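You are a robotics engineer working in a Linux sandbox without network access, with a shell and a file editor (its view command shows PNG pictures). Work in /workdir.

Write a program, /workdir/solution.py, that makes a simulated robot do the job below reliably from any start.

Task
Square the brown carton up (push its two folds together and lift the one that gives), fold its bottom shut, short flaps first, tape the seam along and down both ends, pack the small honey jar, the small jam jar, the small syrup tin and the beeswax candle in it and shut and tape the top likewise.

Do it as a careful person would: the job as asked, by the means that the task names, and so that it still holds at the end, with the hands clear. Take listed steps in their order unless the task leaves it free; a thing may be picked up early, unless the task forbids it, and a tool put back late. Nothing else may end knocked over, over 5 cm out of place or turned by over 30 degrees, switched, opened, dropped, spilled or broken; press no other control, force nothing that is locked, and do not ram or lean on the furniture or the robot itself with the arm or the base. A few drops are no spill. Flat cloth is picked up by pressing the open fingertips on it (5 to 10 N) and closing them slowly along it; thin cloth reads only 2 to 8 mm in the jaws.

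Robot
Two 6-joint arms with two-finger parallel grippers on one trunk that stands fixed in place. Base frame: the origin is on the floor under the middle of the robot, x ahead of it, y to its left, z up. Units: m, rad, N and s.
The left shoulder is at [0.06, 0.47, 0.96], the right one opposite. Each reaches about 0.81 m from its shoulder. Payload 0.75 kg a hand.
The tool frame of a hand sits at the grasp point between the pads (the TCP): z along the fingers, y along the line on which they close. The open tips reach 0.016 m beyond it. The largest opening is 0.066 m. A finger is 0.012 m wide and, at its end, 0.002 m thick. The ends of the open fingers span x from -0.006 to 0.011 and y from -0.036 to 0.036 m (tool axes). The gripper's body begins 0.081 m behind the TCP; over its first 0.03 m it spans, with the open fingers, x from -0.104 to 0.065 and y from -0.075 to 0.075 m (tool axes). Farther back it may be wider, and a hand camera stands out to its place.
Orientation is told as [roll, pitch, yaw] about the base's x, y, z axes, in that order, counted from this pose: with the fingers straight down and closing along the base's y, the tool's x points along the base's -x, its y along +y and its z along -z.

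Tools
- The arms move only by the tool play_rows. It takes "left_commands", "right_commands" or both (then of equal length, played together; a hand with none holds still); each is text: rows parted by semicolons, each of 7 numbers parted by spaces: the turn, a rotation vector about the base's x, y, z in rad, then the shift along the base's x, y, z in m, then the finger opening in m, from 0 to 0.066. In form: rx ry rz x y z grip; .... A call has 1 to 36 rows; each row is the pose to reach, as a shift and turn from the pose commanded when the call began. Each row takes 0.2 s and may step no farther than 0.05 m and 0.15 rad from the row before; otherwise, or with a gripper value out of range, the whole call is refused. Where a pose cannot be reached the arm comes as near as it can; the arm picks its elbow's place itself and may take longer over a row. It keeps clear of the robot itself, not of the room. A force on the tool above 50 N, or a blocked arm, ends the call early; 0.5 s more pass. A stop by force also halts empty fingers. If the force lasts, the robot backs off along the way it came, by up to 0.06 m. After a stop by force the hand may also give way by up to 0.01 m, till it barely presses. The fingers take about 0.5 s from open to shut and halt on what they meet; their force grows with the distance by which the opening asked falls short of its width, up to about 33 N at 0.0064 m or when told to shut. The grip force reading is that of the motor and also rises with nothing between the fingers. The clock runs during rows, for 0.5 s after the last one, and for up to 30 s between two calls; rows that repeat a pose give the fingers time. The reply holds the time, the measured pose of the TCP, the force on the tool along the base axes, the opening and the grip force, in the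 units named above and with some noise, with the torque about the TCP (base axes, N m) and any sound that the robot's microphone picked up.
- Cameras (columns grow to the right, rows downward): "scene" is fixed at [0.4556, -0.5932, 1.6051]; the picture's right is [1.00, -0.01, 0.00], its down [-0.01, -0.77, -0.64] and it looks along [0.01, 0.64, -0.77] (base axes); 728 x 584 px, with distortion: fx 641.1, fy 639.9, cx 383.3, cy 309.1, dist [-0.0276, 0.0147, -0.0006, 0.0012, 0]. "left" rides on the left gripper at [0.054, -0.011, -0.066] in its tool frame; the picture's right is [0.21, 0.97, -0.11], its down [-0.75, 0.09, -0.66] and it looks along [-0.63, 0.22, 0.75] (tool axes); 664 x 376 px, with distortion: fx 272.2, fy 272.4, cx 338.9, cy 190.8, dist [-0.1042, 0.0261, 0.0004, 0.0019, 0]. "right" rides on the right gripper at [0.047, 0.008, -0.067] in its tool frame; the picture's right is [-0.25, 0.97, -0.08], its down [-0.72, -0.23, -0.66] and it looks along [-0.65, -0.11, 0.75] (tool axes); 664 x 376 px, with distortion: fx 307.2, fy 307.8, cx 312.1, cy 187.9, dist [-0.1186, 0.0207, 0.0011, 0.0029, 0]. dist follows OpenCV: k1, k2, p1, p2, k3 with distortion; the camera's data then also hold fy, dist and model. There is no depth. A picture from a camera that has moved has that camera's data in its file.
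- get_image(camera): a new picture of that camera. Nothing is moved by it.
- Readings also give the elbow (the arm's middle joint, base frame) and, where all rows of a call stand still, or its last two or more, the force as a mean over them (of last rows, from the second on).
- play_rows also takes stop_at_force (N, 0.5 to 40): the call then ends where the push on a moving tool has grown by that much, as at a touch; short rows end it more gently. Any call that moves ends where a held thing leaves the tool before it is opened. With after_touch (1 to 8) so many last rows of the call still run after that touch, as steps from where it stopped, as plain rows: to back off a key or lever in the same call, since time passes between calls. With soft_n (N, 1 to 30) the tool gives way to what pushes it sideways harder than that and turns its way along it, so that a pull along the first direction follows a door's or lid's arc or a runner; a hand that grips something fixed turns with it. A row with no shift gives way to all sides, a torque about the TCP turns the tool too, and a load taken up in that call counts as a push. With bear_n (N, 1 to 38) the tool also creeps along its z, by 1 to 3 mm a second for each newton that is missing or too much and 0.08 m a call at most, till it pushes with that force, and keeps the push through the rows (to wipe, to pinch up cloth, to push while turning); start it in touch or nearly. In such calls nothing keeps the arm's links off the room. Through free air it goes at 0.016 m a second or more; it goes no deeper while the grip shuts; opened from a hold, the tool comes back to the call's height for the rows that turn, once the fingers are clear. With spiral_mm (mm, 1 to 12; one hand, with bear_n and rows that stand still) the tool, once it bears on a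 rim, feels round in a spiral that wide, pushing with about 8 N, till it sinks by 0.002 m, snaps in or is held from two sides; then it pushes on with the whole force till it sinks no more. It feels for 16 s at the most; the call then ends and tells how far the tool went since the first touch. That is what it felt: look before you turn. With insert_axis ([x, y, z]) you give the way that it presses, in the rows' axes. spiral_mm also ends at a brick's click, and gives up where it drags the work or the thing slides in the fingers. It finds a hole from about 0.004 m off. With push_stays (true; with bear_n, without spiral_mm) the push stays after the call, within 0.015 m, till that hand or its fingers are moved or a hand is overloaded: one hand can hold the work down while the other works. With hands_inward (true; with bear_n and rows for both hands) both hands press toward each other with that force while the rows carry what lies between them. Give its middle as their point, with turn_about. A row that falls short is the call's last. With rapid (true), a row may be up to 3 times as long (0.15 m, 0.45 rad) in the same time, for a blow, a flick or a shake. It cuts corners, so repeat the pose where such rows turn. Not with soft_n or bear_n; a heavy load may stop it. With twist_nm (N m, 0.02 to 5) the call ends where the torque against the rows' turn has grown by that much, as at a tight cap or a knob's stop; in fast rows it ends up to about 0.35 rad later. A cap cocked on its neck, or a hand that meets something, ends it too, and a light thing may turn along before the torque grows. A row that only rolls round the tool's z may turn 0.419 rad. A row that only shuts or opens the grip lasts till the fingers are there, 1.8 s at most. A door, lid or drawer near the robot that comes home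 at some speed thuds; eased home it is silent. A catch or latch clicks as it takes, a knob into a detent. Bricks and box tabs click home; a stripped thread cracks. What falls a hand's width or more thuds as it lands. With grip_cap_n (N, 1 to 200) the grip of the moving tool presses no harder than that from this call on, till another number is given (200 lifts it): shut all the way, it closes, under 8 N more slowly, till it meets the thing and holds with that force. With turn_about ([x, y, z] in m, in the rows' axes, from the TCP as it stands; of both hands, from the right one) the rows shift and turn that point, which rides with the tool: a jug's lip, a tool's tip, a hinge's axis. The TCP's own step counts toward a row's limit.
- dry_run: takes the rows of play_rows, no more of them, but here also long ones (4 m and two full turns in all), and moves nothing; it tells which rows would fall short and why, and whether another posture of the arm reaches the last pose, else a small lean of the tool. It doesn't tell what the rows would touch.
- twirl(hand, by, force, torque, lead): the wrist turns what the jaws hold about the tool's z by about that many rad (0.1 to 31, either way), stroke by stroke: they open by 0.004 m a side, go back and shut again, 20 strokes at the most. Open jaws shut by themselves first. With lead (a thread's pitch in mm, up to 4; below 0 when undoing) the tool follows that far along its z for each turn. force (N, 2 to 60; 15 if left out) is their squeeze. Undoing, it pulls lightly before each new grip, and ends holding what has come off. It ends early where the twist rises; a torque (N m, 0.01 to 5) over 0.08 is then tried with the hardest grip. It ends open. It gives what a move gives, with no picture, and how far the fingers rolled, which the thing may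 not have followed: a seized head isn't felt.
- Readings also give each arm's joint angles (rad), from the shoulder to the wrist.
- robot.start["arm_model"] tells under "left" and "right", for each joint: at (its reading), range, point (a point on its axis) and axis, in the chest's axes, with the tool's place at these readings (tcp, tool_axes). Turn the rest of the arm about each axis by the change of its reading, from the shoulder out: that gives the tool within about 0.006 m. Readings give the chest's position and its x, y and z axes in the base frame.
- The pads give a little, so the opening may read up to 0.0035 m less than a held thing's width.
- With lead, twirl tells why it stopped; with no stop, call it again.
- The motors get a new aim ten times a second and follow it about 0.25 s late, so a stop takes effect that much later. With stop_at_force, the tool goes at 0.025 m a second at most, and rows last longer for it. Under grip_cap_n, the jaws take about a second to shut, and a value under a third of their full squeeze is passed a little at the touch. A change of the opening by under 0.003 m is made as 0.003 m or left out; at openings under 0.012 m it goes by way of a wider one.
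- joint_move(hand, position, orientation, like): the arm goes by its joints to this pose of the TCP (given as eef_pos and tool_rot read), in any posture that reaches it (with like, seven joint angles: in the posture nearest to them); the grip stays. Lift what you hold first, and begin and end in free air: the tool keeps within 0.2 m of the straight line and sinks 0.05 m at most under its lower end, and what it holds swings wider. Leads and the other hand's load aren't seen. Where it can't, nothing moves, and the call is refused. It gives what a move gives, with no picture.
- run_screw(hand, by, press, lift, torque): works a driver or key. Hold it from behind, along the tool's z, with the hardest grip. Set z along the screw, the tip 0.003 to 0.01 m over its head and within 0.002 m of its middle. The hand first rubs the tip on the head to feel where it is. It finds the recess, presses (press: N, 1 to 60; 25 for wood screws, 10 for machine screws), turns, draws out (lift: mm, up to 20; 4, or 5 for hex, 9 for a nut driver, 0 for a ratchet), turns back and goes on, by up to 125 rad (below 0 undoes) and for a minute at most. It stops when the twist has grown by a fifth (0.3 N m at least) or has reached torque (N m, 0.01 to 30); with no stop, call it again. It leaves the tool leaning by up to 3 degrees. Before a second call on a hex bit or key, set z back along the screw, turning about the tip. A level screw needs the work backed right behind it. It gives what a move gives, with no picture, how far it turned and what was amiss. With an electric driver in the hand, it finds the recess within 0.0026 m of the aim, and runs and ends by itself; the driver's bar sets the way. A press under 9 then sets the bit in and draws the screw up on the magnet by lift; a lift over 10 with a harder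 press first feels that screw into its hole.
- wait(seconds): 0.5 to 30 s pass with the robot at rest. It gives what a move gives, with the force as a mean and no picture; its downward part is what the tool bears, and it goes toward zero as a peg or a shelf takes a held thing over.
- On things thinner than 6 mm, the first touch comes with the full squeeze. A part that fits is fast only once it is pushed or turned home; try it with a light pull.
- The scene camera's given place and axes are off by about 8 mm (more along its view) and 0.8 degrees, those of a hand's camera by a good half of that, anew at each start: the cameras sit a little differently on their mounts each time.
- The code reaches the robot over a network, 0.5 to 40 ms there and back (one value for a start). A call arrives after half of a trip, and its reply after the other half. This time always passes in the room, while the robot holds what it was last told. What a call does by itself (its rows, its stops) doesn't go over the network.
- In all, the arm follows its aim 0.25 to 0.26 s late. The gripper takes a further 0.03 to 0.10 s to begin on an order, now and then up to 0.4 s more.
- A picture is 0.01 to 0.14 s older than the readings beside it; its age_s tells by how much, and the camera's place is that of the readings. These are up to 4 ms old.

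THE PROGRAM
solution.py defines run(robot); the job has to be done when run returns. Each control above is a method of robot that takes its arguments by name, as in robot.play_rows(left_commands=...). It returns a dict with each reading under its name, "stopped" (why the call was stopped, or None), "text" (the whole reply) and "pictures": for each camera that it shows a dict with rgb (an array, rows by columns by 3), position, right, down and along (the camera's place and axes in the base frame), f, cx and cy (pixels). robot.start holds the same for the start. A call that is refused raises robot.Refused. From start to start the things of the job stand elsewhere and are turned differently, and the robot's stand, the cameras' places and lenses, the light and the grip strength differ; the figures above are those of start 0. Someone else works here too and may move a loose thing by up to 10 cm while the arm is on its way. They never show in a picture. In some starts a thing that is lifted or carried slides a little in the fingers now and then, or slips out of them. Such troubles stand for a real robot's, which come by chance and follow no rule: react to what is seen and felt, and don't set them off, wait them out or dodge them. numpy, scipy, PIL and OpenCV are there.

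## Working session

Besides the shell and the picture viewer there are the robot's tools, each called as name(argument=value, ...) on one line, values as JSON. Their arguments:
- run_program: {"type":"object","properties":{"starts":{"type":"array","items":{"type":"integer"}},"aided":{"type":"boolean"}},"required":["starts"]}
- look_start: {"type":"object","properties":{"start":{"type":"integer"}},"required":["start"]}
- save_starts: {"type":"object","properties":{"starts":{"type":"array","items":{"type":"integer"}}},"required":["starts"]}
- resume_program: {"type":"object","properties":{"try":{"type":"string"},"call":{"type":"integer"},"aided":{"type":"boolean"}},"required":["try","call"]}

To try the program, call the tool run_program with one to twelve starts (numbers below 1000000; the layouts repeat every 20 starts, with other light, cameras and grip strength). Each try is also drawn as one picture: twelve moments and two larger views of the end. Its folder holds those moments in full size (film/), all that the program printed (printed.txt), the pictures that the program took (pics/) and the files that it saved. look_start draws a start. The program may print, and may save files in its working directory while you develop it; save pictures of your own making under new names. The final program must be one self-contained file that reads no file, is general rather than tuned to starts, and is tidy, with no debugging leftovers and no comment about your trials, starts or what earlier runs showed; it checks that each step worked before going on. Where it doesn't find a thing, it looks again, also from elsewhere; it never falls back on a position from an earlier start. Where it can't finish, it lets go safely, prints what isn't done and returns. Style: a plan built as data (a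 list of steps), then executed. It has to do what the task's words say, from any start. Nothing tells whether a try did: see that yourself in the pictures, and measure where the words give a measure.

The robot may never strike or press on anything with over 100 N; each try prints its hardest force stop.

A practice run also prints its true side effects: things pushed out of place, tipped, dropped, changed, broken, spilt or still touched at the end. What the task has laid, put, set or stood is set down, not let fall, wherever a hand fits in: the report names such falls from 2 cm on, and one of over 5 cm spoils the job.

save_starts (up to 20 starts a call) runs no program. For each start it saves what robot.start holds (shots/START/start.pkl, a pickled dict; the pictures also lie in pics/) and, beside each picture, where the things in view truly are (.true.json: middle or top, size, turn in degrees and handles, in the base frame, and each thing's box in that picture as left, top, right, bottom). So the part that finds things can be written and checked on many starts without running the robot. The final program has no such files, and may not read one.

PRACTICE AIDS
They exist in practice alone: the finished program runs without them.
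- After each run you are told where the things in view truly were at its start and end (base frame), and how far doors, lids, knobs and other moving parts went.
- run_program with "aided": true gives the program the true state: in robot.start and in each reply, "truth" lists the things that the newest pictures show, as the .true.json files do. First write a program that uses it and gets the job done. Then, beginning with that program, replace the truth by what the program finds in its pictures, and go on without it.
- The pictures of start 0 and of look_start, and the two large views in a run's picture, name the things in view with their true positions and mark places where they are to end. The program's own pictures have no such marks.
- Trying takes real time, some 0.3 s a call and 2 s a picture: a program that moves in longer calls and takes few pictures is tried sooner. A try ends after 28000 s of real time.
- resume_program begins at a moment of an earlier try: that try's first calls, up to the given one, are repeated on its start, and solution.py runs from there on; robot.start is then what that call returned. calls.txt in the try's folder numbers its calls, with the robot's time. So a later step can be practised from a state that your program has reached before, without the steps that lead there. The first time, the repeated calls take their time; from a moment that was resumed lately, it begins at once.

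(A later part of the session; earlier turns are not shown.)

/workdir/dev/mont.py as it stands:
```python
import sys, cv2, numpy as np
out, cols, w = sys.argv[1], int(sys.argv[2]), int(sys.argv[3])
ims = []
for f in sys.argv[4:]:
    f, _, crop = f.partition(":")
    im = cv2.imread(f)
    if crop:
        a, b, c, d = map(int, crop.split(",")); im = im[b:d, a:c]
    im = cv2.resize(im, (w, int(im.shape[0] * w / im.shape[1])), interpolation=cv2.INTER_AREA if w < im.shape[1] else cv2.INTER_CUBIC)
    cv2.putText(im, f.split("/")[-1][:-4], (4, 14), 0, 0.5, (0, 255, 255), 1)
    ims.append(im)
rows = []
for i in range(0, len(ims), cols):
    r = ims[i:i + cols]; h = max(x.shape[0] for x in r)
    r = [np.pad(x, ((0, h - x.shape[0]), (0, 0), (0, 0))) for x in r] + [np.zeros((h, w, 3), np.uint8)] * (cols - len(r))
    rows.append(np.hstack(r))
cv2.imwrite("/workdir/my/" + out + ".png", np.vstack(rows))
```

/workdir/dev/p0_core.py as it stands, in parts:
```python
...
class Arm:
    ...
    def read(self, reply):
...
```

```bash
cd /workdir/dev; cat dj.py; cat p0_core.py
```

```text
# ======== dev harness
import pickle, io, glob, os, time, traceback
np.set_printoptions(suppress=True, linewidth=200, precision=3)
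def tdict(r): return {t["name"].replace("brown carton ", ""): t for t in (r.get("truth") or [])}
def flat_frame(T):
    a = np.array(T["back wall"]["pivot"]); b = np.array(T["left wall"]["centre"])
    ey = unit((b - a) * [1, 1, 0]); ex = np.cross(ey, Z); o = a + ey * 0.29; o[2] = a[2] - 0.0095
    return Pose(o, np.column_stack([ex, ey, Z]))
def ints(v): return "(" + ",".join("%d" % round(x) for x in v) + ")"
class Pk(pickle.Pickler):
    def persistent_id(s, o):
        if isinstance(o, type) and globals().get(o.__name__) is o and o.__module__ == Pose.__module__: return o.__name__
        if isinstance(o, Spy): return "robot"
class Unpk(pickle.Unpickler):
    def persistent_load(s, n): return None if n == "robot" else globals()[n]
def dumps(o):
    f = io.BytesIO(); Pk(f).dump(o); return f.getvalue()
def loads(b): return Unpk(io.BytesIO(b)).load()
def records(path):
    with open(path, "rb") as f:
        while True:
            try: yield pickle.load(f)
            except EOFError: return
class Spy:
    """wraps the robot: keeps the truth, logs the pictures"""
    def __init__(s, robot): s.r = robot; s.start = robot.start; s.Refused = robot.Refused; s.T = tdict(robot.start); s.first = dict(s.T); s.n = 0; s.fresh = {}
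    def __getattr__(s, name):
        def call(**k):
            r = getattr(s.r, name)(**k); s.n += 1; s.fresh = tdict(r); s.T.update(s.fresh); s.first = {**s.T, **s.first}; s.last = r
            if name != "get_image":
                odd = [l for l in r["text"].split("\n") if not l.startswith(("clock", "left_", "right_", "chest", "left joints", "right joints", "stops so"))]
                if odd: note("TEXT", s.n, " | ".join(odd)[:200])
            return r
        return call
def note_score(thing, score): thing.score = score
def note(*a):
    with open("notes.txt", "a") as f: print(*a, file=f)
def true_carton(T, M, like):
    """carton model from the truth, with the conventions of the model like"""
    k = {n: M @ np.array(T[n + " wall"]["centre"]) for n in ("left", "right", "back")}; c = (k["left"] + k["right"]) / 2; F = like.frame
    ey = unit(k["left"] - k["right"]); sy = np.sign(ey @ F.R[:, 1]); u = unit(k["back"] - c); su = np.sign(u @ F.R[:, 0])
    C = Carton(np.r_[c[:2], like.place[2], rad(heading(ey * sy) - 90)]); C.on_flaps, C.lying = like.on_flaps, like.lying; C.shear[0] = math.asin(u @ ey * su * sy)
    end = "bottom" if like.on_flaps else "top"; names = [("back", "front")[int(su < 0)], ("left", "right")[int(sy < 0)], ("back", "front")[int(su > 0)], ("left", "right")[int(sy > 0)]]
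    C.flaps = np.radians([T.get(f"{n} {end} flap", dict(now=0))["now"] for n in names]); C.dz = c[2] - C.frame.p[2]
    return C
def cdiff(C, D): return "%s yaw%.0f sh%.0f/%.0f fl%s/%s" % (ints((C.place - D.place)[:3] @ table_frame(D.place).R * 1000), deg(wrap(C.place[3] - D.place[3])), deg(C.shear[0]), deg(D.shear[0]), ints(np.degrees(C.flaps)), ints(np.degrees(D.flaps)))
def harness(Base):
    class DevJob(Base):
        def __init__(s, robot):
            super().__init__(Spy(robot)); s.M = Pose(); s.tag = "start"; s.done = []
            if robot.start["clock"] > 0.5:
                key = np.r_[robot.start["left_eef_pos"], robot.start["right_eef_pos"]]; best = (9, None)
                for f in sorted(glob.glob("/workdir/runs/*/marks.pkl"))[::-1][:80]:
                    for st in records(f):
                        d = norm(st["key"] - key) + 0.00002 * abs(st["clock"] - robot.start["clock"])
                        if d < best[0]: best = (d, st, f)
                spy = s.robot; s.__dict__.update(loads(best[1]["state"])); s.inspected = None; s.robot = spy; spy.T = {**best[1]["T"], **spy.T}; s.take(dict(robot.start, stopped=None))
                print("resumed", best[2].split("/")[-2], best[1]["tag"], "%.4f" % best[0]); assert best[0] < 0.02
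        def take(s, r):
            goals = [(a.goal, a.q_sent) for a in s.arms]; f = open("trace.txt", "a")
            try: super().take(r)
            finally:
                for a, (g, q) in zip(s.arms, goals): print(a.name[0].upper(), s.robot.n, ints(g.p * 1000), ints((a.pose.p - g.p) * 1000), "q" + ints(q * 100), ints((a.q - q) * 100), "F" + ints(a.force), "w%.4f/%.0f" % (a.width, r[a.name + "_gripper_force"]), file=f)
        def state(s): return dumps({k: v for k, v in s.__dict__.items() if k not in ("robot", "reply", "views")})
        def mark(s, tag):
            note("MARK", tag, "call", s.robot.n, "t=%.1f" % s.reply["clock"]); s.tag = tag
            pickle.dump(dict(tag=tag, n=s.robot.n, clock=s.reply["clock"], key=np.r_[s.reply["left_eef_pos"], s.reply["right_eef_pos"]], state=s.state(), T=s.robot.T, reply={k: v for k, v in s.reply.items() if k != "pictures"}), open("marks.pkl", "ab"))
        def look(s, *eyes):
            views = []
            for eye in eyes:
                for v in super().look(eye):
                    views.append(v); p = s.robot.last["pictures"][v.camera.name]
                    pickle.dump(dict(n=s.robot.n, tag=s.tag, cam=v.camera.name, pic={k: x for k, x in p.items() if k != "rgb"}, T=dict(s.robot.T), fresh=list(s.robot.fresh), state=s.state()), open("looks.pkl", "ab"))
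            return views
        def true(s, name): return next((t for k, t in s.robot.T.items() if name in k), None)
        def err(s, th):
            t = s.true(th.name)
            if th.place is None: return th.name[:2] + " MISS%.2f" % getattr(th, "score", 0)
            if not t: return th.name[:2] + "?"
            e = th.frame.inv() @ (s.M @ np.array(t["centre"])) * 1000; e[2] = (deg(th.place[3]) - t["yaw"] + 90) % 180 - 90
            return "%s%.2f/%d%s" % (th.name[:2], th.score, getattr(th, "support", 0), ints(e if len(th.yaws) > 1 else e[:2]))
        def survey(s):
            super().survey()
            if "back wall" in s.robot.T:
                s.M = s.flat.frame @ flat_frame(s.robot.T).inv(); pickle.dump(s.robot.first, open("truth.pkl", "wb"))
                note(ints((s.M @ s.flat.frame.p - s.flat.frame.p) * 1000), ints(s.table.half[:2] * 200), "scene" in s.cameras, *[s.err(t) for t in (s.gun, *s.items)])
        def track(s, views):
            g = s.carton; r = super().track(views)
            try: note("track", "moved%.0f" % (apart(g.frame, s.carton.frame) * 1000), cdiff(s.carton, true_carton(s.robot.T, s.M, s.carton)) if s.robot.T else cdiff(s.carton, g))
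            except KeyError: pass
            return r
        def peek(s, tag=None):
            tag = tag or "%s:%d" % [(f.name, f.lineno) for f in traceback.extract_stack()][-3]
            s.say(tag, F=s.carton.frame)
            if s.robot.T: note("   ", cdiff(s.carton, true_carton(s.robot.T, s.M, s.carton)).split(" fl")[0])
        def gunsay(s, tag, top):
            R = s.right; held = s.held[R][1]; G = R.pose @ held; g = s.robot.fresh.get("red tape gun"); t = ""
            if g and "handles" in g:
                dc = G.inv() @ (s.M @ np.array(g["centre"])) - Z * 0.029; dh = G.inv() @ (s.M @ np.array(g["handles"][0])) - vec(-.094, -.0168, 0.029); w = np.cross(X, dc - dh) / 0.094
                D = true_carton(s.robot.T, s.M, s.carton).frame @ Pose(Z * (HALF_HEIGHT + CARD / 2))
                t = "true%s slip%s%s carton%s" % (ints(D.inv() @ (G @ Pose(dc + Z * 0.029, rotv(w)) @ (s.gun.roller - Z * 0.029)) * 1000), ints(dc * 1000), ints(np.degrees(w[1:])), ints(top.inv() @ D.p * 1000))
            note(tag, ints(top.inv() @ (G @ s.gun.roller) * 1000), "F" + ints(R.force @ top.R), t, "g%.0f" % s.give)
        def pick(s, th, choose):
            r = super().pick(th, choose); note("picked", th.name, r[0].name, "w%.3f" % r[0].width, "score %.2f" % th.score, s.reply[r[0].name + "_gripper_force"]); return r
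        def find_again(s, th, views, radius):
            ok = super().find_again(th, views, radius); note("again", len(views), ok, s.err(th) if s.robot.T else "%s %.2f" % (th.name, th.score)); return ok
        def angles(s):
            return " ".join("%s=%.0f" % ("".join(w[0] if w != "back" else "k" for w in n.split()[:2]), t["now"]) for n, t in sorted(s.robot.T.items()) if "now" in t and abs(t["now"]) > 1.6 and n not in ("back wall", "right wall"))
        def say(s, tag="", arms=None, F=Pose()):
            note(tag, *["%s%s e%s F%s" % (a.name[0].upper(), ints(F.inv() @ a.pose.p * 1000), ints((a.pose.p - a.goal.p) @ F.R * 1000), ints(a.force @ F.R)) for a in (s.arms if arms is None else arms)], s.angles())
    return DevJob
TAGS = "survey square_up stand_up fold_first fold_long tape turn_over flare pack:a:0 pack:b:1 pack:c:2 pack:d:3 fold_first:top fold_long:top tape:top clear".split()
def dev_run(robot, last="clear"):
    j = harness(Job)(robot)
    for name, step in zip(TAGS, make_plan(j)):
        if name not in j.done:
            if not carry_out(j, step): print("NOT DONE", name); break
            j.done.append(name); j.mark(name)
        if name == last: print("reached", last); break
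    return j
import collections
import contextlib
import copy
import heapq
import itertools
import math
from functools import partial

import cv2
import numpy as np
from scipy.spatial.transform import Rotation

X, Y, Z = np.eye(3)
DOWN = np.diag([-1.0, 1.0, -1.0])
HANDS = ("left", "right")
rad, deg = math.radians, math.degrees


class Trouble(Exception):
    """A step did not do what it should."""


# ---------------------------------------------------------------- geometry

def vec(*values):
    return np.array(values, float)


def norm(v):
    return float(np.linalg.norm(v))


def unit(v):
    return np.asarray(v, float) / norm(v)


def wrap(angle):
    return (angle + np.pi) % (2 * np.pi) - np.pi


def rotv(v):
    return cv2.Rodrigues(np.asarray(v, float))[0]


def logr(turn):
    return Rotation.from_matrix(turn).as_rotvec()


def spin(axis, degrees):
    return rotv(axis * rad(degrees))


def heading(v):
    return deg(math.atan2(v[1], v[0]))


def aim(azimuth, tilt, roll=0.0):
    """Tool axes: fingers tilted from straight down toward the azimuth, rolled about themselves."""
    return spin(Z, azimuth) @ spin(-Y, tilt) @ DOWN @ spin(Z, roll)


class Pose:
    """A rigid frame."""

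    def __init__(self, p=(0, 0, 0), R=np.eye(3)):
        self.p, self.R = np.array(p, float), R

    def __matmul__(self, other):
        if isinstance(other, Pose):
            return Pose(self.p + self.R @ other.p, self.R @ other.R)
        return self.p + np.asarray(other, float) @ self.R.T

    def __add__(self, shift):
        return Pose(self.p + shift, self.R)

    def inv(self):
        return Pose(-self.p @ self.R, self.R.T)

    def blend(self, other, share):
        return Pose(self.p + share * (other.p - self.p), rotv(share * logr(other.R @ self.R.T)) @ self.R)


# ---------------------------------------------------------------- arms

UPPER_ARM, FOREARM, WRIST_TO_TCP, CRANK = 0.30585, 0.3, 0.1998, 0.19595
JOINT_LOW = vec(-3.0, -1.75, 0.33, -3.0, -1.80, -3.02)
JOINT_HIGH = vec(3.0, 1.20, 3.05, 3.0, 2.17, 3.02)
JOINT_PACE = vec(0.07, 0.07, 0.08, 0.11, 0.11, 0.13)
JOINT_SWEEP = vec(0.6, 0.6, 0.45, 0.2, 0.22, 0.12)
RELAXED = vec(0, 0, 1.6, 0, 1.2, 0)
JOINT_SAG = vec(0, 0.041, 0.025, 0.08, 0.03, 0)
JOINT_DRAG = vec(0.003, 0.007, 0.009, 0.0027, 0.0045, 0.0036)
JOINT_DRAG_BY_LEVER = vec(0, 0.023, 0, 0, 0, 0)
JOINT_STIFFNESS = vec(200, 265, 227, 30, 60, 20)
LEAST_BEND = 0.16
OPEN = 0.066
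TIP = Pose((0.0025, 0, 0.016))


class Arm:
    """One arm. Its poses are those of the point between the fingertips, as they truly lie."""

    def __init__(self, name, start):
        self.name = name
        self.side = 1 if name == "left" else -1
        self.shoulder = vec(0.06, 0.47 * self.side, 0.96)
        self.errors = np.zeros(12)
        self.load = (0.0, np.zeros(3))
        self.bulk = np.zeros((0, 4))
        self.read(start)
        self.hold_here()
        self.grip = min(self.width, OPEN) if start[name + "_gripper_force"] < 4 else 0.0

    def read(self, reply):
        name = self.name
        self.reading = Pose(reply[name + "_eef_pos"],
                            Rotation.from_euler("xyz", reply[name + "_tool_rot"]).as_matrix() @ DOWN)
        near = np.array(reply[name + "_joint angles"])[[0, 1, 3, 4, 5, 6]]
        near[[0, 3, 5]] *= -self.side
        self.q = self.solve(self.reading, near) if abs(near[4]) > 0.3 and near[2] > 0.6 else near
        self.force = np.array(reply[name + "_contact_force"])
        self.width = reply[name + "_grip_width"]

    def hold_here(self):
        """After a stop the robot holds the arm by an aim of its own, which is only roughly known till the next swing."""
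        self.q_sent, self.lead, self.adrift = self.q, np.zeros(6), True
        self.sent = self.command(self.q)

    def levers(self, q, point):
        """The arm of a weight at this point of the tool about each joint."""
        height = (self.chain(q) @ point)[2]
        return np.array([height - (self.chain(q + d) @ point)[2] for d in np.eye(6) * 1e-5]) / 1e-5

    def command(self, q):
        """Takes q as the next aim; returns the pose to ask for, ahead of the joints' friction and sag."""
        self.lead = np.clip(self.lead + (q - self.q_sent) / 0.0015, -1, 1)
        self.q_sent = q
        own = self.levers(q, vec(0, 0, -0.11))
        sag = JOINT_SAG * own + self.load[0] * self.levers(q, self.load[1]) / JOINT_STIFFNESS
        return self.chain(q - sag + self.lead * (JOINT_DRAG + JOINT_DRAG_BY_LEVER * np.abs(own)))

    def chain(self, q):
        """The TCP as the motors would read it at these joint angles."""
        waist = rotv(Z * q[0])
        forearm = waist @ rotv(Y * (q[1] + q[2]))
        R = forearm @ rotv(Z * q[3]) @ rotv(Y * q[4]) @ rotv(Z * q[5])
        upper = waist @ vec(math.sin(q[1] + CRANK), 0, math.cos(q[1] + CRANK))
        return Pose(self.shoulder + upper * UPPER_ARM + forearm[:, 2] * FOREARM + R[:, 2] * WRIST_TO_TCP, R)

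    def solve(self, tcp, near):
        wrist = tcp.p - tcp.R[:, 2] * WRIST_TO_TCP - self.shoulder
        d = min(max(norm(wrist), 0.05), UPPER_ARM + FOREARM - 1e-5)
        waist = math.atan2(wrist[1], wrist[0])
        lift = (math.atan2(norm(wrist[:2]), wrist[2]) - CRANK
                - math.acos((UPPER_ARM ** 2 + d * d - FOREARM ** 2) / (2 * UPPER_ARM * d)))
        elbow = CRANK + math.acos((d * d - UPPER_ARM ** 2 - FOREARM ** 2) / (2 * UPPER_ARM * FOREARM))
        M = (rotv(Z * waist) @ rotv(Y * (lift + elbow))).T @ tcp.R
        twist, bend = math.atan2(M[1, 2], M[0, 2]), math.acos(min(1.0, max(-1.0, M[2, 2])))
        roll = math.atan2(M[2, 1], -M[2, 0])
        if near[4] < 0:
            twist, bend, roll = wrap(twist + np.pi), -bend, wrap(roll + np.pi)
        return vec(waist, lift, elbow, twist, bend, roll)

    def place(self, q, errors=None):
        """The true fingertip pose at these joint readings."""
        e = self.errors if errors is None else errors
        return self.chain(q + e[:6]) @ Pose(R=rotv(e[6:9])) @ TIP + e[9:12]

    def joints(self, pose, near=RELAXED):
        e = self.errors
        return self.solve((pose + -e[9:12]) @ TIP.inv() @ Pose(R=rotv(-e[6:9])), near) - e[:6]

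    def pressing(self, pose, force, point=(0, 0, 0)):
        """The aim that makes the soft joints push with this force where the tool's point is stopped at the pose."""
        q = self.joints(pose, self.q_sent)
        torque = np.array([(self.place(q + d) @ point - self.place(q) @ point) @ force for d in np.eye(6) * 1e-5]) / 1e-5
        return self.place(q + torque / JOINT_STIFFNESS)

    def strain(self, q):
        """The torque that the arm's weight and its load put on the shoulder."""
        own = 6.05 * math.sin(q[1] + 0.165) + 3.43 * math.sin(q[1] + q[2])
        return own + self.load[0] * self.levers(q, self.load[1])[1]

    @property
    def pose(self):
        return self.place(self.q)

    @property
    def goal(self):
        return self.place(self.q_sent)

    @property
    def has_card(self):
        return 0.001 < self.width < 0.006


def waypoint(point, pose, opening):
    """The point as a pair of pose and opening; what it leaves out stays as it was."""
    return point if isinstance(point, tuple) else (point, opening) if isinstance(point, Pose) else (pose, point)


class Body:
    """Both arms, moved through lists of waypoints: poses, openings, or (pose, opening) pairs."""

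    heard = ""
    # The share of their force that the hard pushes are given; each stop by force lowers it.
    firmness = 1.0

    def __init__(self, robot):
        self.robot = robot
        self.left, self.right = (Arm(name, robot.start) for name in HANDS)
        self.arms = (self.left, self.right)
        self.reply = robot.start

    def go(self, paths, step=0.03, turn=0.12, by_joints=False):
        """Plays the paths in step with each other."""
        rows = {arm: [] for arm in paths}
        now = {arm: (arm.goal, arm.q_sent, arm.grip) for arm in paths}
        for i in range(max(map(len, paths.values()))):
            ends = {arm: waypoint(path[min(i, len(path) - 1)], now[arm][0], now[arm][2]) for arm, path in paths.items()}
            count = max(math.ceil(max(norm(end.p - now[arm][0].p) / step,
                                      norm(logr(end.R @ now[arm][0].R.T)) / turn, 1) - 1e-3)
                        for arm, (end, _) in ends.items())
            for _ in range(8):
                legs = {arm: self.leg(arm, *now[arm][:2], ends[arm][0], count, by_joints) for arm in paths}
                haste = max(self.haste(arm, [now[arm][1]] + leg) for arm, leg in legs.items())
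                if haste <= 1:
                    break
                count = math.ceil(count * min(haste, 1.6))
            else:
                raise Trouble("a path passes a posture that the wrist cannot follow")
            for arm, leg in legs.items():
                rows[arm] += [(q, ends[arm][1]) for q in leg]
                now[arm] = (ends[arm][0], leg[-1], ends[arm][1])
        self.play(rows)

    @staticmethod
    def leg(arm, start, q, end, count, by_joints):
        leg = []
        last = arm.joints(end, q) if by_joints else None
        for i in range(1, count + 1):
            if by_joints:
                leg.append(q + (last - q) * i / count)
            else:
                leg.append(arm.joints(start.blend(end, i / count), leg[-1] if leg else q))
            if (np.any(leg[-1] < np.minimum(JOINT_LOW, q - 1e-3)) or np.any(leg[-1] > np.maximum(JOINT_HIGH, q + 1e-3))
                    or abs(leg[-1][4]) < min(LEAST_BEND, abs(q[4]) - 1e-3)):
                raise Trouble(f"the {arm.name} arm does not reach {end.p.round(3)} (joints {leg[-1].round(2)})")
        return leg

    @staticmethod
    def haste(arm, leg):
        """The largest step of a leg, as a share of what one row may take."""
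        poses = [arm.chain(q) for q in leg]
        return max([np.abs(np.diff(leg, axis=0) / (2 * JOINT_PACE)).max()]
                   + [max(norm(b.p - a.p) / 0.047, norm(logr(b.R @ a.R.T)) / 0.143) for a, b in zip(poses, poses[1:])])

    def play(self, rows):
        arms = list(rows)
        table = [[(arm.sent, arm.grip) for arm in arms]]
        for row in zip(*rows.values()):
            last, new = table[-1], [(arm.command(q), grip) for arm, (q, grip) in zip(arms, row)]
            parts = max(math.ceil(max(norm(b.p - a.p) / 0.049, norm(logr(b.R @ a.R.T)) / 0.147, 1))
                        for (a, _), (b, _) in zip(last, new))
            table += [[(a.blend(b, (i + 1) / parts), grip) for (a, _), (b, grip) in zip(last, new)] for i in range(parts)]
        for first in range(1, len(table), 36):
            commands = {}
            for arm, path in zip(arms, zip(*table[first:first + 36])):
                commands[arm.name + "_commands"] = "; ".join(
                    " ".join(f"{n:.5f}" for n in (*logr(pose.R @ arm.sent.R.T), *(pose.p - arm.sent.p), grip))
                    for pose, grip in path)
                arm.sent, arm.grip = path[-1]
            self.take(self.robot.play_rows(**commands))

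    def swing(self, arm, pose, near=RELAXED):
        """Goes by the joints, also into another posture of the wrist."""
        q = arm.joints(pose, near)
        arm.sent, arm.adrift = arm.command(q), False
        like = np.insert(q * vec(-arm.side, 1, 1, -arm.side, 1, -arm.side), 2, 0)
        self.take(self.robot.joint_move(hand=arm.name, position=arm.sent.p.tolist(), like=like.tolist(),
                                        orientation=Rotation.from_matrix(arm.sent.R @ DOWN).as_euler("xyz").tolist()))

    def take(self, reply):
        self.reply = reply
        self.heard += "".join(line for line in reply["text"].splitlines() if line.startswith("heard"))
        for arm in self.arms:
            arm.read(reply)
        if reply["stopped"]:
            self.firmness *= 0.87 if "force" in reply["stopped"] else 1
            for arm in self.arms:
                arm.hold_here()
            raise Trouble(f"the move was {reply['stopped']}")

    def settle(self, targets, tolerance=0.002, tries=3):
        """Trims the commands till the soft arms truly stand at their targets."""
        for _ in range(tries):
            paths = {}
            for arm, target in targets.items():
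                shift, turn = target.p - arm.pose.p, logr(target.R @ arm.pose.R.T)
                if norm(shift) > 0.04:
                    raise Trouble(f"the {arm.name} hand is held up")
                if norm(shift) > tolerance or norm(turn) > 12 * tolerance:
                    paths[arm] = [Pose(arm.goal.p + 0.9 * shift, rotv(0.8 * turn) @ arm.goal.R)]
            if not paths:
                return
            self.go(paths)
```

```bash
cd /workdir; ls runs/119_start843/pics/*.png | sed 's/.*\///' | tr '\n' ' ' | cut -c600-1600; echo; ls runs/119_start851/pics/*.png | sed 's/.*\///' | tr '\n' ' ' | cut -c1500-2600; ls runs/119_start843/film; cat dev/p4_carton.py | sed -n '/^ACROSS_SEAM/,$p'
```

```text
21_scene.png 133_left.png 135_right.png 136_scene.png 161_left.png 163_right.png 164_scene.png 171_left.png 173_right.png 174_scene.png 177_right.png 178_scene.png 188_left.png 189_scene.png 238_left.png 240_right.png 241_scene.png 247_left.png 249_right.png 250_scene.png 253_right.png 254_scene.png 263_left.png 264_scene.png 320_left.png 322_right.png 323_scene.png 329_left.png 331_right.png 332_scene.png 335_right.png 336_scene.png 345_left.png 346_scene.png 399_left.png 401_right.png 402_scene.png 408_left.png 410_right.png 411_scene.png 414_right.png 415_scene.png 424_left.png 425_scene.png 478_left.png 480_right.png 481_scene.png 487_left.png 489_right.png 490_scene.png 493_right.png 494_scene.png 503_left.png 504_scene.png 553_left.png 555_right.png 556_scene.png 

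454_right.png 455_scene.png 461_left.png 463_right.png 464_scene.png 467_right.png 468_scene.png 470_right.png 471_scene.png 480_left.png 481_scene.png 526_left.png 528_right.png 529_scene.png 535_left.png 537_right.png 538_scene.png 542_right.png 543_scene.png 552_left.png 553_scene.png 599_left.png 602_right.png 603_scene.png 609_left.png 611_right.png 612_scene.png 616_right.png 617_scene.png 626_left.png 627_scene.png 678_left.png 680_right.png 681_scene.png 687_left.png 689_right.png 690_scene.png 694_right.png 695_scene.png 704_left.png 705_scene.png 756_left.png 758_right.png 759_scene.png 765_left.png 767_right.png 768_scene.png 772_right.png 773_scene.png 782_left.png 783_scene.png 837_left.png 839_right.png 840_scene.png 
00_0s.png
01_39s.png
02_131s.png
03_202s.png
04_289s.png
05_438s.png
06_619s.png
07_682s.png
08_813s.png
09_911s.png
10_1045s.png
11_1181s.png
ACROSS_SEAM = np.linspace(-0.048, 0.048, 25)
# Points round a panel, the ways along its edges and the ways out, as shares of its middle and its half sides.
PANEL_EDGES = np.stack([(X + out + along * share, along, out) for along, out in ((Y, Z), (Y, -Z), (Z, Y), (Z, -Y))
                        for share in np.linspace(-0.85, 0.85, 10 if along[1] else 5)], axis=1)


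class Carton:
    """The opened carton. Its frame is at its middle, y along the seam and z toward the flaps that are worked on.

    Sides 0 to 3 face +x, +y, -x and -y. A flap's angle counts inward from upright.
    """

    def __init__(self, place):
        self.place = np.array(place, float)
        self.shear = np.zeros(1)
        self.flaps = np.zeros(4)
        self.lying = False
        self.on_flaps = True
        self.taped = False

    def moved(self, foot):
        """A copy that stands at this frame on the table."""
        carton = copy.deepcopy(self)
        carton.place = np.r_[foot.p, rad(heading(foot.R[:, 0]))]
        return carton

    @property
    def foot(self):
        """The frame on the table under its middle."""
        return table_frame(self.place)

    @property
    def frame(self):
        return self.foot @ self.tipped(0 if self.lying else 90)

    @property
    def top(self):
        """The frame at the middle of the seam."""
        return self.frame @ Pose(Z * (HALF_HEIGHT + CARD / 2))

    def tipped(self, degrees):
        """Its frame over the table when it is raised so far from lying on its near wall."""
        side = HALF_WIDTH * math.cos(self.shear[0]) + CARD / 2
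        end = HALF_HEIGHT + (FLAP if self.on_flaps else CARD / 2)
        return Pose(Z * (side * math.cos(rad(degrees)) + end * math.sin(rad(degrees))), spin(Y, degrees - 90))

    @property
    def skew(self):
        """How far the shear has shifted the far wall."""
        return HALF_WIDTH * vec(math.cos(self.shear[0]) - 1, math.sin(self.shear[0]), 0)

    def hinge(self, side):
        """The middle of a flap's hinge, half the hinge as a vector, and the way inward."""
        across_carton = HALF_WIDTH * vec(math.cos(self.shear[0]), math.sin(self.shear[0]), 0)
        middle, half = (across_carton, Y * HALF_LENGTH) if side in LONG_FLAPS else (Y * HALF_LENGTH, -across_carton)
        sign = 1 if side < 2 else -1
        height = HALF_HEIGHT if side in LONG_FLAPS else SHORT_HINGE
        return middle * sign + Z * height, half * sign, unit(np.cross(Z, half * sign))

    def on_flap(self, side, degrees, reach, off=0.0, along=0.0):
        """A point off the outer face of a flap at this angle, that far from its hinge."""
        middle, half, inward = self.hinge(side)
        c, s = math.cos(rad(degrees)), math.sin(rad(degrees))
        return middle + unit(half) * along + reach * (c * Z + s * inward) + off * (s * Z - c * inward)

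    def grip(self, side, degrees, end, tilt, roll=0):
        """The fingertips' pose that pinches a long flap from the left (1) or right (-1), at its very end if no short flap stands there."""
        hinge = Pose(self.hinge(side)[0], spin(Y, degrees * (side - 1)))
        return hinge @ Pose((0, end * (0.09 if self.flaps[2 - end] > 1 else 0.045), 0.057), aim(-90 * end, tilt, roll))

    def flap_through(self, side, point):
        """The angle of the flap whose outer face touches the point, and the point's distance from the hinge."""
        middle, _, inward = self.hinge(side)
        across_hinge, up = (point - middle) @ inward, (point - middle)[2]
        reach = math.hypot(across_hinge, up)
        return deg(math.atan2(across_hinge, up) + 0.003 / reach), reach

    def resistance(self, side, point, extra=0.0):
        """The force at this point that bends the flap from where it rests to there."""
        angle, reach = self.flap_through(side, point)
        rest = deg(self.flaps[side])
        torque = np.interp(angle, (rest, 15 + rest + abs(rest) / 2), (0, 0.28 if side in LONG_FLAPS else 0.2)) + extra
        return (self.on_flap(side, angle, 0, -1) - self.on_flap(side, angle, 0)) * torque / reach

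    def panels(self):
        """Walls, then flaps, each as its middle and two half sides in the base frame."""
        walls, flaps = [], []
        depth = HALF_HEIGHT + FLAP * self.on_flaps
        for side, angle in enumerate(self.flaps):
            middle, half, inward = self.hinge(side)
            up = Z * (middle[2] + depth - 0.004 * (self.on_flaps and side in SHORT_FLAPS)) / 2
            out = (math.cos(angle) * Z + math.sin(angle) * inward) * FLAP / 2
            walls.append((middle - up, half, up))
            flaps.append((middle + out, half - unit(half) * 0.0038, out))
        frame = self.frame
        return np.array(walls + flaps) @ frame.R.T + np.outer((1, 0, 0), frame.p)

    def solids(self):
        return [Solid(Pose(middle, np.column_stack([unit(a), unit(b), unit(np.cross(a, b))])), (norm(a), norm(b), CARD / 2))
                for middle, a, b in self.panels()]

    def edges(self):
        """Points on the edges of all panels, the ways along the edges and the ways out from them."""
        return (PANEL_EDGES[:, None] @ self.panels()).reshape(3, -1, 3)


def edge_field(view, blur):
    """The way that edges run round each pixel, as a complex number of twice their angle; about 1 long on a clear edge."""
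    colours = contrasts(view.smooth)
    slope = np.gradient(colours, axis=0) - 1j * np.gradient(colours, axis=1)
    field = np.sum(slope ** 2, axis=2) / (np.sum(np.abs(slope) ** 2, axis=2) + 0.01)
    return cv2.GaussianBlur(np.dstack([field.real, field.imag]), (0, 0), blur) @ (1, 1j) * math.hypot(1, blur * 0.7)


def edge_fit(carton, fields, shifts=np.zeros((1, 3))):
    """For each shift of the carton and each point on its edges: how clearly a view shows it, or nan where none could."""
    (points, along, _), solids, fits = carton.edges(), carton.solids(), []
    for view, field in fields.items():
        pose = view.pose
        seen = in_sight(points, pose.p, solids)
        run = (view.project(points[seen] + along[seen] * 0.01, pose) - view.project(points[seen], pose)) @ (1, 1j)
        pixels = view.project(points[seen] + shifts[:, None], pose)
        columns, rows = np.moveaxis(np.clip(pixels + 0.5, 0, view.size - 1).astype(int), -1, 0)
        fit = (field[rows, columns] * np.exp(-2j * np.angle(run))).real
        fits.append(np.where(view.holds(pixels) & view.shows(pixels), fit.clip(0, 1), np.nan))
    return np.hstack(fits)


def search_place(carton, views, count):
    """Tries places, turns and shears so many steps round those that the carton is thought to have, and keeps the best."""
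    fields, steps = {view: edge_field(view, 4) for view in views}, np.arange(-count, count + 1)
    shifts = lattice(steps * 0.01, steps * 0.01, [0]).reshape(-1, 3)
    trials = itertools.product(carton.place + np.outer(steps, (0, 0, 0, rad(4))), carton.shear + np.unique(steps // 2)[:, None] * rad(6))
    results = []
    for carton.place, carton.shear in trials:
        gains = np.nansum(edge_fit(carton, fields, shifts) - 0.2, axis=1)
        results.append((gains.max(), carton.place + np.r_[shifts[gains.argmax()], 0], carton.shear))
    _, carton.place, carton.shear = max(results, key=lambda result: result[0])


def search_flaps(carton, fields):
    """Tries each flap at all angles and keeps the best; in doubt, the one that it is thought to have."""
    for side in LONG_FLAPS + SHORT_FLAPS + LONG_FLAPS:
        expected, results = carton.flaps[side], []
        for carton.flaps[side] in np.radians(range(-40, 131, 4)):
            surprise = min(abs(carton.flaps[side] - expected), 1.0)
            results.append((np.nansum(edge_fit(carton, fields) - 0.3) - 5 * surprise, carton.flaps[side]))
        carton.flaps[side] = max(results)[1]


def refine_carton(carton, views):
    """Fits place, shear and flap angles to the edges that lie near to where they are thought to be."""
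    def misses():
        points = carton.edges()[0]
        return np.concatenate([np.sum((view.project(points[good], pose) - found) * weights, axis=1)
                               for view, pose, (good, found, weights) in zip(views, poses, matches)])

    poses = [view.pose for view in views]
    unknowns = [(values, values.copy(), spreads) for values, spreads in
                ((carton.place, vec(0.02, 0.02, 1e-5, 0.1)), (carton.shear, vec(0.1)), (carton.flaps, np.full(4, 1e-4 if carton.taped else 0.05)))]
    for reach in (0.008, 0.005, 0.003):
        points, along, out = carton.edges()
        matches = []
        for view, pose in zip(views, poses):
            found, normals, span, change = strongest_edges(view, points, along, out, reach)
            good = (change > 0.25) & view.holds(found) & in_sight(points, pose.p, carton.solids())
            matches.append((good, found[good], (normals / (1 + span / 2)[:, None])[good]))
        adjust(unknowns, misses)


def fit_carton(carton, views, count):
    """How well the views show the edges of a copy of the carton that is fitted to them, from 0 to 1, and that copy."""
    carton, fields = copy.deepcopy(carton), {view: edge_field(view, 2) for view in views}
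    search_place(carton, views, count)
    refine_carton(carton, views)
    if not carton.taped:
        search_flaps(carton, fields)
    refine_carton(carton, views)
    fit = edge_fit(carton, fields)
    return np.nansum(fit) / max(np.isfinite(fit).sum(), 150), carton


def tape_seen(carton, views):
    """For rows of points across the seam, from one end wall over the top to the other: where the views show tape, and where anything."""
    end = HALF_LENGTH + CARD / 2
    seam = np.vstack([stroke((0, -end, -0.022), (0, -end, -0.008), 3), stroke(Y * -0.11, Y * 0.11, 19), stroke((0, end, -0.012), (0, end, -0.038), 3)])
    points = carton.top @ (seam[:, None] + np.outer(ACROSS_SEAM, X))
    taped = shown = False
    for view in views:
        pixels = view.project(points)
        seen = view.holds(pixels) & view.shows(pixels) & in_sight(points, view.pose.p, carton.solids())
        taped, shown = taped | seen & (view.tones(pixels)[..., :2].sum(axis=-1) > 0.75), shown | seen
    return taped, shown


def is_whole(taped, shown):
    """Whether the tape that is seen lies over all of the seam and down both ends."""
    middle = len(ACROSS_SEAM) // 2
    return taped[:, middle].mean() >= 0.7 and not (shown & ~taped)[:, middle].any()
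```

```bash
cd /workdir/dev; P=../runs/119_start843/pics; Q=../runs/119_start851/pics; python3 mont.py a 3 640 $P/238_left.png $P/240_right.png $P/241_scene.png $P/553_left.png $P/555_right.png $P/188_left.png $Q/526_left.png $Q/528_right.png $Q/480_left.png
```

```text
(no output)
```

View /workdir/my/a.png

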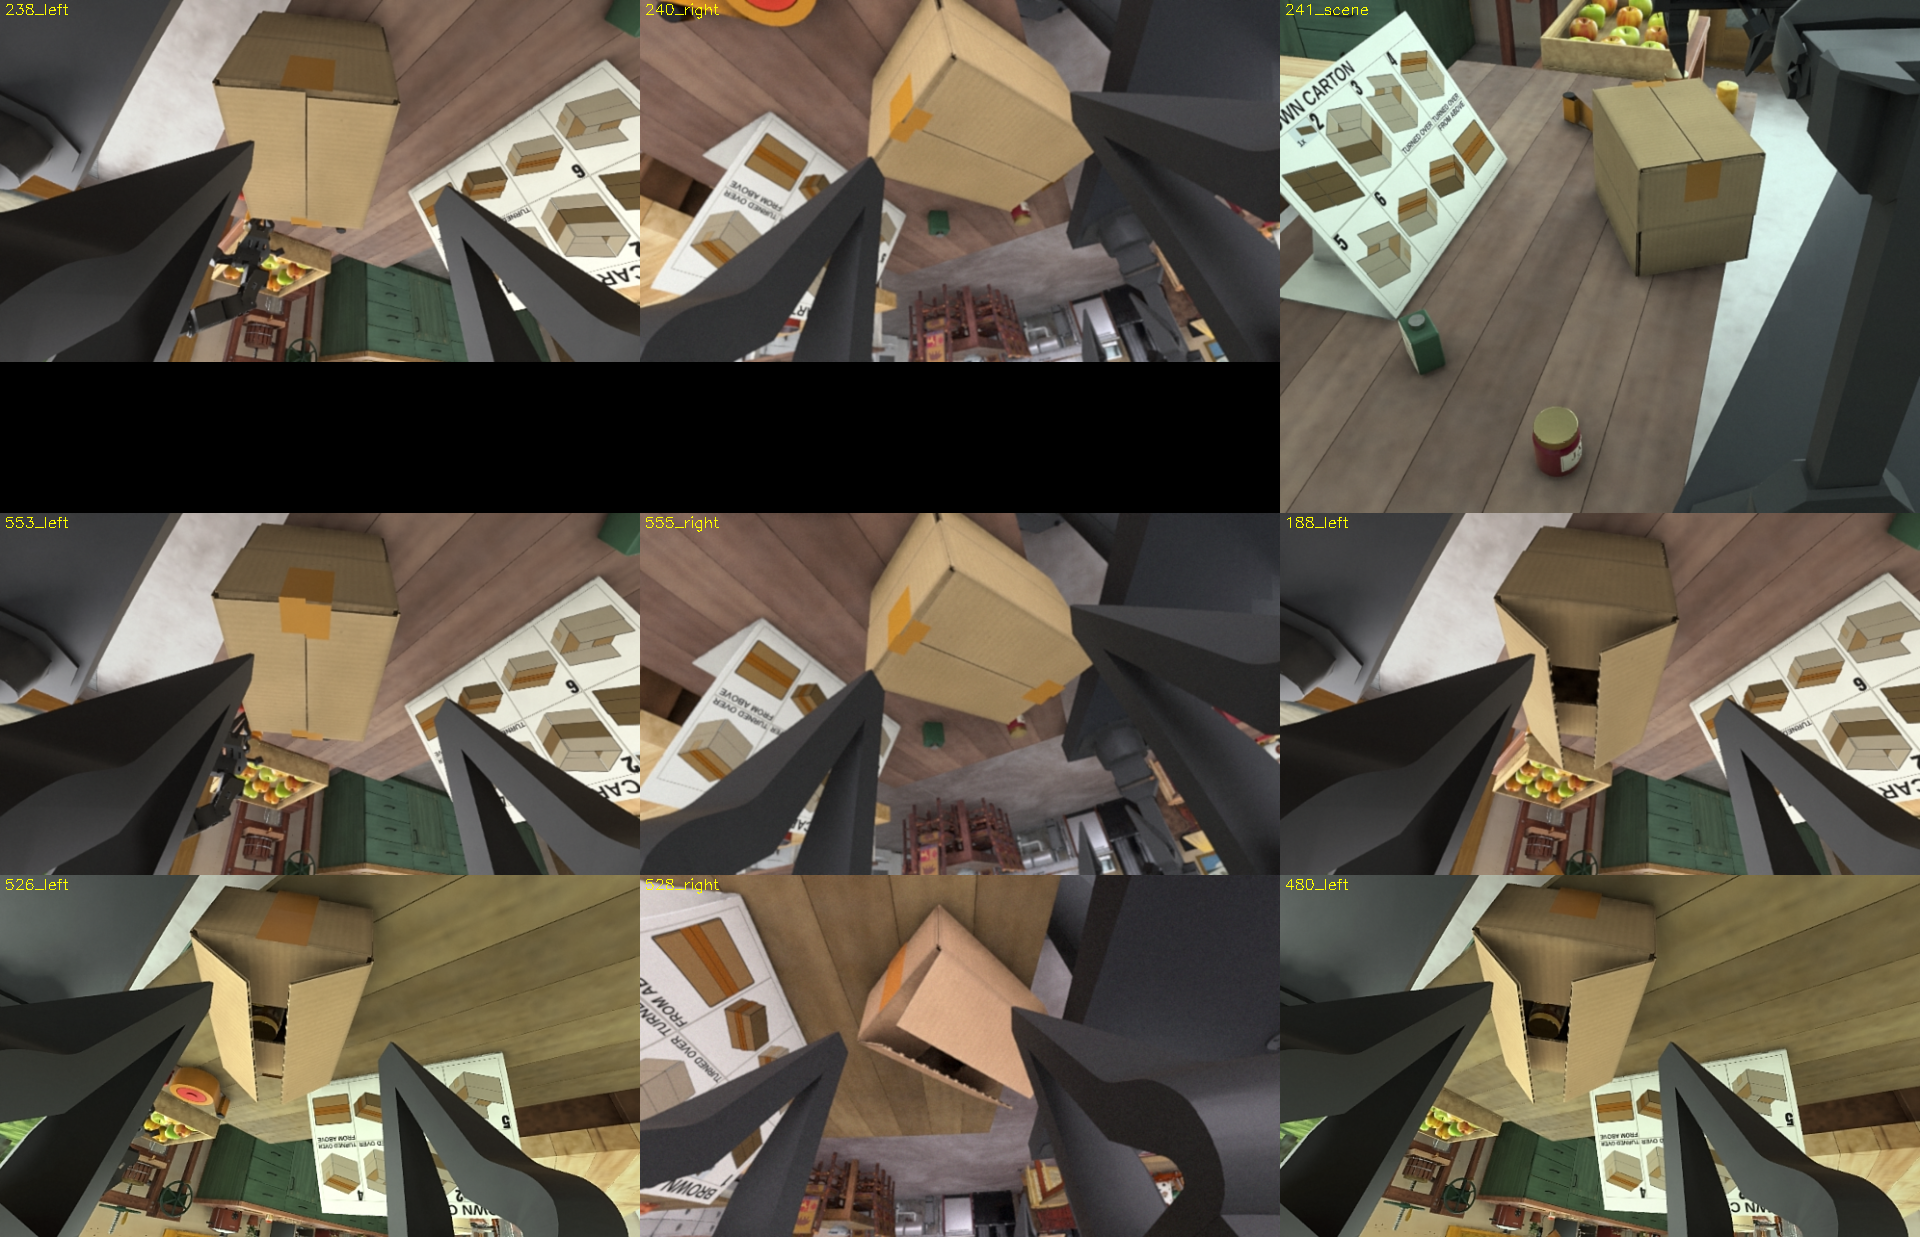

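```bash
cd /workdir; cat > /tmp/rips.py <<'E'
import glob,re,collections
C=collections.Counter()
for f in sorted(glob.glob("runs/1[01][0-9]_start*/notes.txt")):
    if int(f[5:8])<103: continue
    L=open(f).read().split("\n")
    for i,l in enumerate(L):
        if l.startswith("easiest behind"):
            a=" ".join(L[i-2:i]); b=[]; k=i+1
            while k<len(L) and sum(x.startswith("roll") for x in b)<2: b.append(L[k]); k+=1
            land=[x for x in L[i-5:i] if x.startswith("roll")][-2]
            b=" ".join(b)
            res=next((x for x in L[i:] if x.startswith("tape ")),"")
            key=(a.count("rip"),b.count("rip"),b.count("snap"))
            C[key]+=1
            if key[0]<2 or key[1]<4 or key[2] or "." in res[:31]: print(f[5:18],key,res[5:30],land[5:],"|",re.sub(r"TEXT \d+ heard: |roll ","",a+" | "+b)[:110])
print(C)
E
python3 /tmp/rips.py
```

```text
104_start510/ (2, 5, 0) #####################..## (9,-108,19) F(2,-1,13) true(4,-113,12) slip(7,0,1)(-1,0) carton(1,4,0) g0 | rip, rip (5,-44,12) F(7,-2,3) true(5,-48,12) slip(0,1,0)(0,0) carton(1,4,0) g0 | rip, rip, rip, rip (2,95,8) F
104_start518/ (2, 5, 0) #######################.. (6,-108,15) F(1,0,12) true(9,-109,12) slip(2,1,0)(1,0) carton(0,-1,0) g0 | rip, rip (3,-42,11) F(6,-3,2) true(4,-42,12) slip(-1,1,1)(1,1) carton(0,-1,0) g0 | rip, rip, rip, rip (3,93,10
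118_start815/ (2, 4, 0) #######################.. (5,-108,13) F(3,0,11)  g0 | rip, rip (2,-43,12) F(9,-2,2)  g0 | rip, rip, rip, rip (3,93,10) F(-8,-7,3)  g-0 (4,120,10) F(-9,-7,4)  g-0
118_start815/ (2, 4, 0) #######################.. (4,-108,14) F(3,-1,8)  g0 | rip, rip (3,-43,12) F(8,-2,3)  g0 | rip, rip, rip, rip (3,95,10) F(-7,-6,4)  g-0 (2,120,10) F(-7,-7,3)  g-0
119_start843/ (0, 0, 1) #####.................### (5,-110,15) F(1,-3,11)  g0 | (5,-110,15) F(1,-3,11)  g0 (1,-44,11) F(9,-1,3)  g0 | snap (3,95,9) F(-7,-6,2)  g-0 (3,119,10) F(-7,-6,3)  g-0
119_start843/ (0, 0, 1) #####..............###### (6,-110,14) F(5,-1,12)  g0 | (6,-110,14) F(5,-1,12)  g0 (2,-44,11) F(9,-2,6)  g0 | snap (2,96,9) F(-7,-6,4)  g-0 (3,119,9) F(-7,-7,2)  g-0
119_start843/ (0, 0, 1) #####..............###### (6,-110,15) F(3,-2,11)  g0 | (6,-110,15) F(3,-2,11)  g0 (4,-44,11) F(7,-2,2)  g0 | snap (3,96,9) F(-8,-7,2)  g-0 (2,120,10) F(-6,-7,3)  g-0
119_start843/ (0, 0, 1) #####..............###### (5,-110,13) F(1,-1,11)  g0 | (5,-110,13) F(1,-1,11)  g0 (2,-44,11) F(8,-2,3)  g0 | snap (2,94,9) F(-7,-7,3)  g-0 (2,119,10) F(-6,-7,2)  g-0
119_start843/ (0, 0, 1) #####..............###### (5,-109,15) F(3,-2,11)  g0 | (5,-109,15) F(3,-2,11)  g0 (1,-45,11) F(8,-2,2)  g0 | snap (3,94,9) F(-7,-7,3)  g-0 (3,119,9) F(-7,-7,3)  g-0
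119_start848/ (2, 4, 0) #####################.### (6,-109,15) F(2,-1,11)  g0 | rip, rip (3,-44,12) F(9,-3,2)  g0 | rip, rip, rip, rip (3,103,3) F(-7,-7,2)  g-2 (2,128,3) F(-6,-7,1)  g-6
119_start851/ (0, 0, 1) ###..........#........### (5,-105,14) F(2,-1,9)  g0 | (5,-105,14) F(2,-1,9)  g0 (5,-43,11) F(-8,-4,6)  g0 | snap (3,91,9) F(-6,-8,5)  g-0 (5,115,11) F(-5,-9,6)  g-0
119_start851/ (0, 0, 1) ###..........#.#......### (6,-107,15) F(2,-3,12)  g0 | (6,-107,15) F(2,-3,12)  g0 (6,-43,11) F(-7,-4,6)  g0 | snap (4,92,10) F(-6,-8,6)  g-0 (6,115,11) F(-5,-8,6)  g
119_start851/ (0, 0, 1) ####..................### (4,-107,12) F(2,-1,11)  g0 | (4,-107,12) F(2,-1,11)  g0 (3,-41,11) F(-7,-3,6)  g0 | snap (3,91,10) F(-5,-7,4)  g-0 (4,114,11) F(-5,-9,6)  g
119_start851/ (0, 0, 1) ####..................### (4,-107,12) F(1,-1,9)  g0 | (4,-107,12) F(1,-1,9)  g0 (4,-42,12) F(-7,-4,6)  g0 | snap (3,92,10) F(-6,-8,5)  g-0 (4,114,11) F(-4,-8,6)  g-
119_start851/ (0, 0, 1) ####..................### (4,-107,11) F(3,1,10)  g0 | (4,-107,11) F(3,1,10)  g0 (5,-43,11) F(-7,-4,6)  g0 | snap (4,93,10) F(-6,-8,5)  g-0 (4,116,11) F(-5,-8,6)  g-
Counter({(2, 5, 0): 114, (2, 4, 0): 21, (0, 0, 1): 10})
```

```bash
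cd /workdir; diff runs/118_start815/solution.py runs/119_start843/solution.py; grep -E "^R (18[1-7]) " runs/119_start843/trace.txt; echo; grep -E "^R (19[2-8]|46[1-7]) " runs/119_start851/trace.txt; head -c 1500 runs/119_start843/printed.txt
```

```text
653c653
<                 for turn in turns for tilt in (5, 15, 22, 30, 42) for roll in (0, 180)]
---
>                 for turn in turns for tilt in (5, 15, 22, 30, 42, 54, 66) for roll in (0, 180) if tilt < 60 or not roll]
1932c1932
<     def run_wall(self, top, stations, force):
---
>     def run_wall(self, top, stations, force, limit):
1940c1940
<                 if taken or (is_firm and force > 8):
---
>                 if taken or (is_firm and force > limit + self.attempt):
1948c1948
<         felt = self.run_wall(top, stroke((-WALL, -0.04, -50), (-WALL, 0.008, -50), 4), force)
---
>         felt = self.run_wall(top, stroke((-WALL, -0.04, -50), (-WALL, 0.008, -50), 4), force, 8)
1993c1993
<         self.run_wall(top, down, 4.5)
---
>         self.run_wall(top, down, 4.5, 10)
2119a2120,2121
>         if ease(arm, arm.goal + Z * 0.05) > 0.02:
>             self.go({arm: [arm.goal + Z * 0.05]}, step=0.01)
R 181 (519,-154,1156) (1,1,0) q(53,1,191,-70,-43,60) (0,0,0,1,0,0) F(12,5,-4) w0.0220/20
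R 182 (520,-154,1111) (-2,0,26) q(53,6,197,-63,-47,48) (0,-2,-1,3,-2,0) F(3,-1,11) w0.0218/19
R 183 (474,-105,1113) (-1,-3,22) q(72,2,201,-20,-40,10) (0,-3,-1,0,-1,1) F(7,5,3) w0.0218/20
R 184 (474,-105,1113) (-1,-2,23) q(72,2,201,-20,-40,10) (0,-3,-1,0,-1,1) F(7,4,2) w0.0218/20
R 185 (315,65,1106) (0,-1,20) q(135,22,176,103,-65,-140) (0,-2,-1,-2,-1,-4) F(-1,-10,2) w0.0218/20
R 186 (299,82,1103) (1,-1,20) q(140,27,170,108,-69,-145) (0,-2,-2,-2,-1,-4) F(-1,-8,3) w0.0218/20
R 187 (209,178,1028) (-1,1,4) q(161,66,136,114,-92,-214) (0,0,0,-2,0,1) F(0,3,0) w0.0218/21

R 192 (500,-159,1160) (1,1,2) q(55,-6,197,-53,-39,57) (0,1,-1,1,-1,0) F(10,5,-4) w0.0220/19
R 193 (501,-160,1115) (-1,0,25) q(55,-1,204,-46,-43,46) (0,-2,-2,3,-2,1) F(2,1,12) w0.0220/19
R 194 (455,-109,1117) (0,-3,21) q(75,-3,206,4,-39,1) (0,-2,-1,1,-2,0) F(8,5,2) w0.0220/19
R 195 (455,-109,1117) (0,-2,22) q(75,-3,206,4,-39,1) (0,-2,-1,0,-2,1) F(8,5,3) w0.0220/19
R 196 (302,62,1111) (2,-2,20) q(138,22,176,115,-72,-138) (0,-2,-1,-2,-1,-4) F(-1,-10,4) w0.0220/19
R 197 (286,79,1108) (1,-1,22) q(142,26,170,120,-76,-143) (0,-2,-2,-2,-1,-4) F(0,-10,3) w0.0220/19
R 198 (199,175,1035) (0,1,2) q(162,66,135,123,-97,-209) (0,0,0,-1,-1,1) F(0,3,-1) w0.0220/19
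R 461 (450,-172,1079) (1,0,1) q(64,-7,231,-7,-66,12) (0,0,0,0,0,1) F(4,1,-10) w0.0223/19
R 462 (448,-173,1036) (1,1,21) q(64,0,235,-7,-73,12) (0,-2,-2,1,-2,1) F(2,0,9) w0.0220/18
R 463 (407,-120,1038) (4,-1,18) q(88,1,233,29,-74,-16) (0,-1,-2,0,-2,1) F(-4,-8,6) w0.0220/18
R 464 (407,-120,1038) (3,0,18) q(88,1,233,29,-74,-16) (0,-1,-2,0,-2,1) F(-3,-7,5) w0.0220/18
R 465 (265,58,1030) (1,1,17) q(149,35,187,110,-97,-118) (0,-1,-1,-3,-2,-3) F(0,-10,5) w0.0220/18
R 466 (250,77,1026) (1,1,19) q(153,40,180,114,-98,-122) (0,-1,-1,-4,-2,-4) F(2,-10,6) w0.0220/18
R 467 (168,181,951) (0,1,3) q(170,87,127,124,-112,-199) (0,0,0,-2,0,1) F(-1,3,-1) w0.0220/18
Could not tape the bottom: the tape has gaps
Could not tape the bottom: the tape has gaps
Could not tape the bottom: the tape has gaps
Could not tape the bottom: the tape has gaps
Could not tape the bottom: the tape has gaps
NOT DONE tape
```

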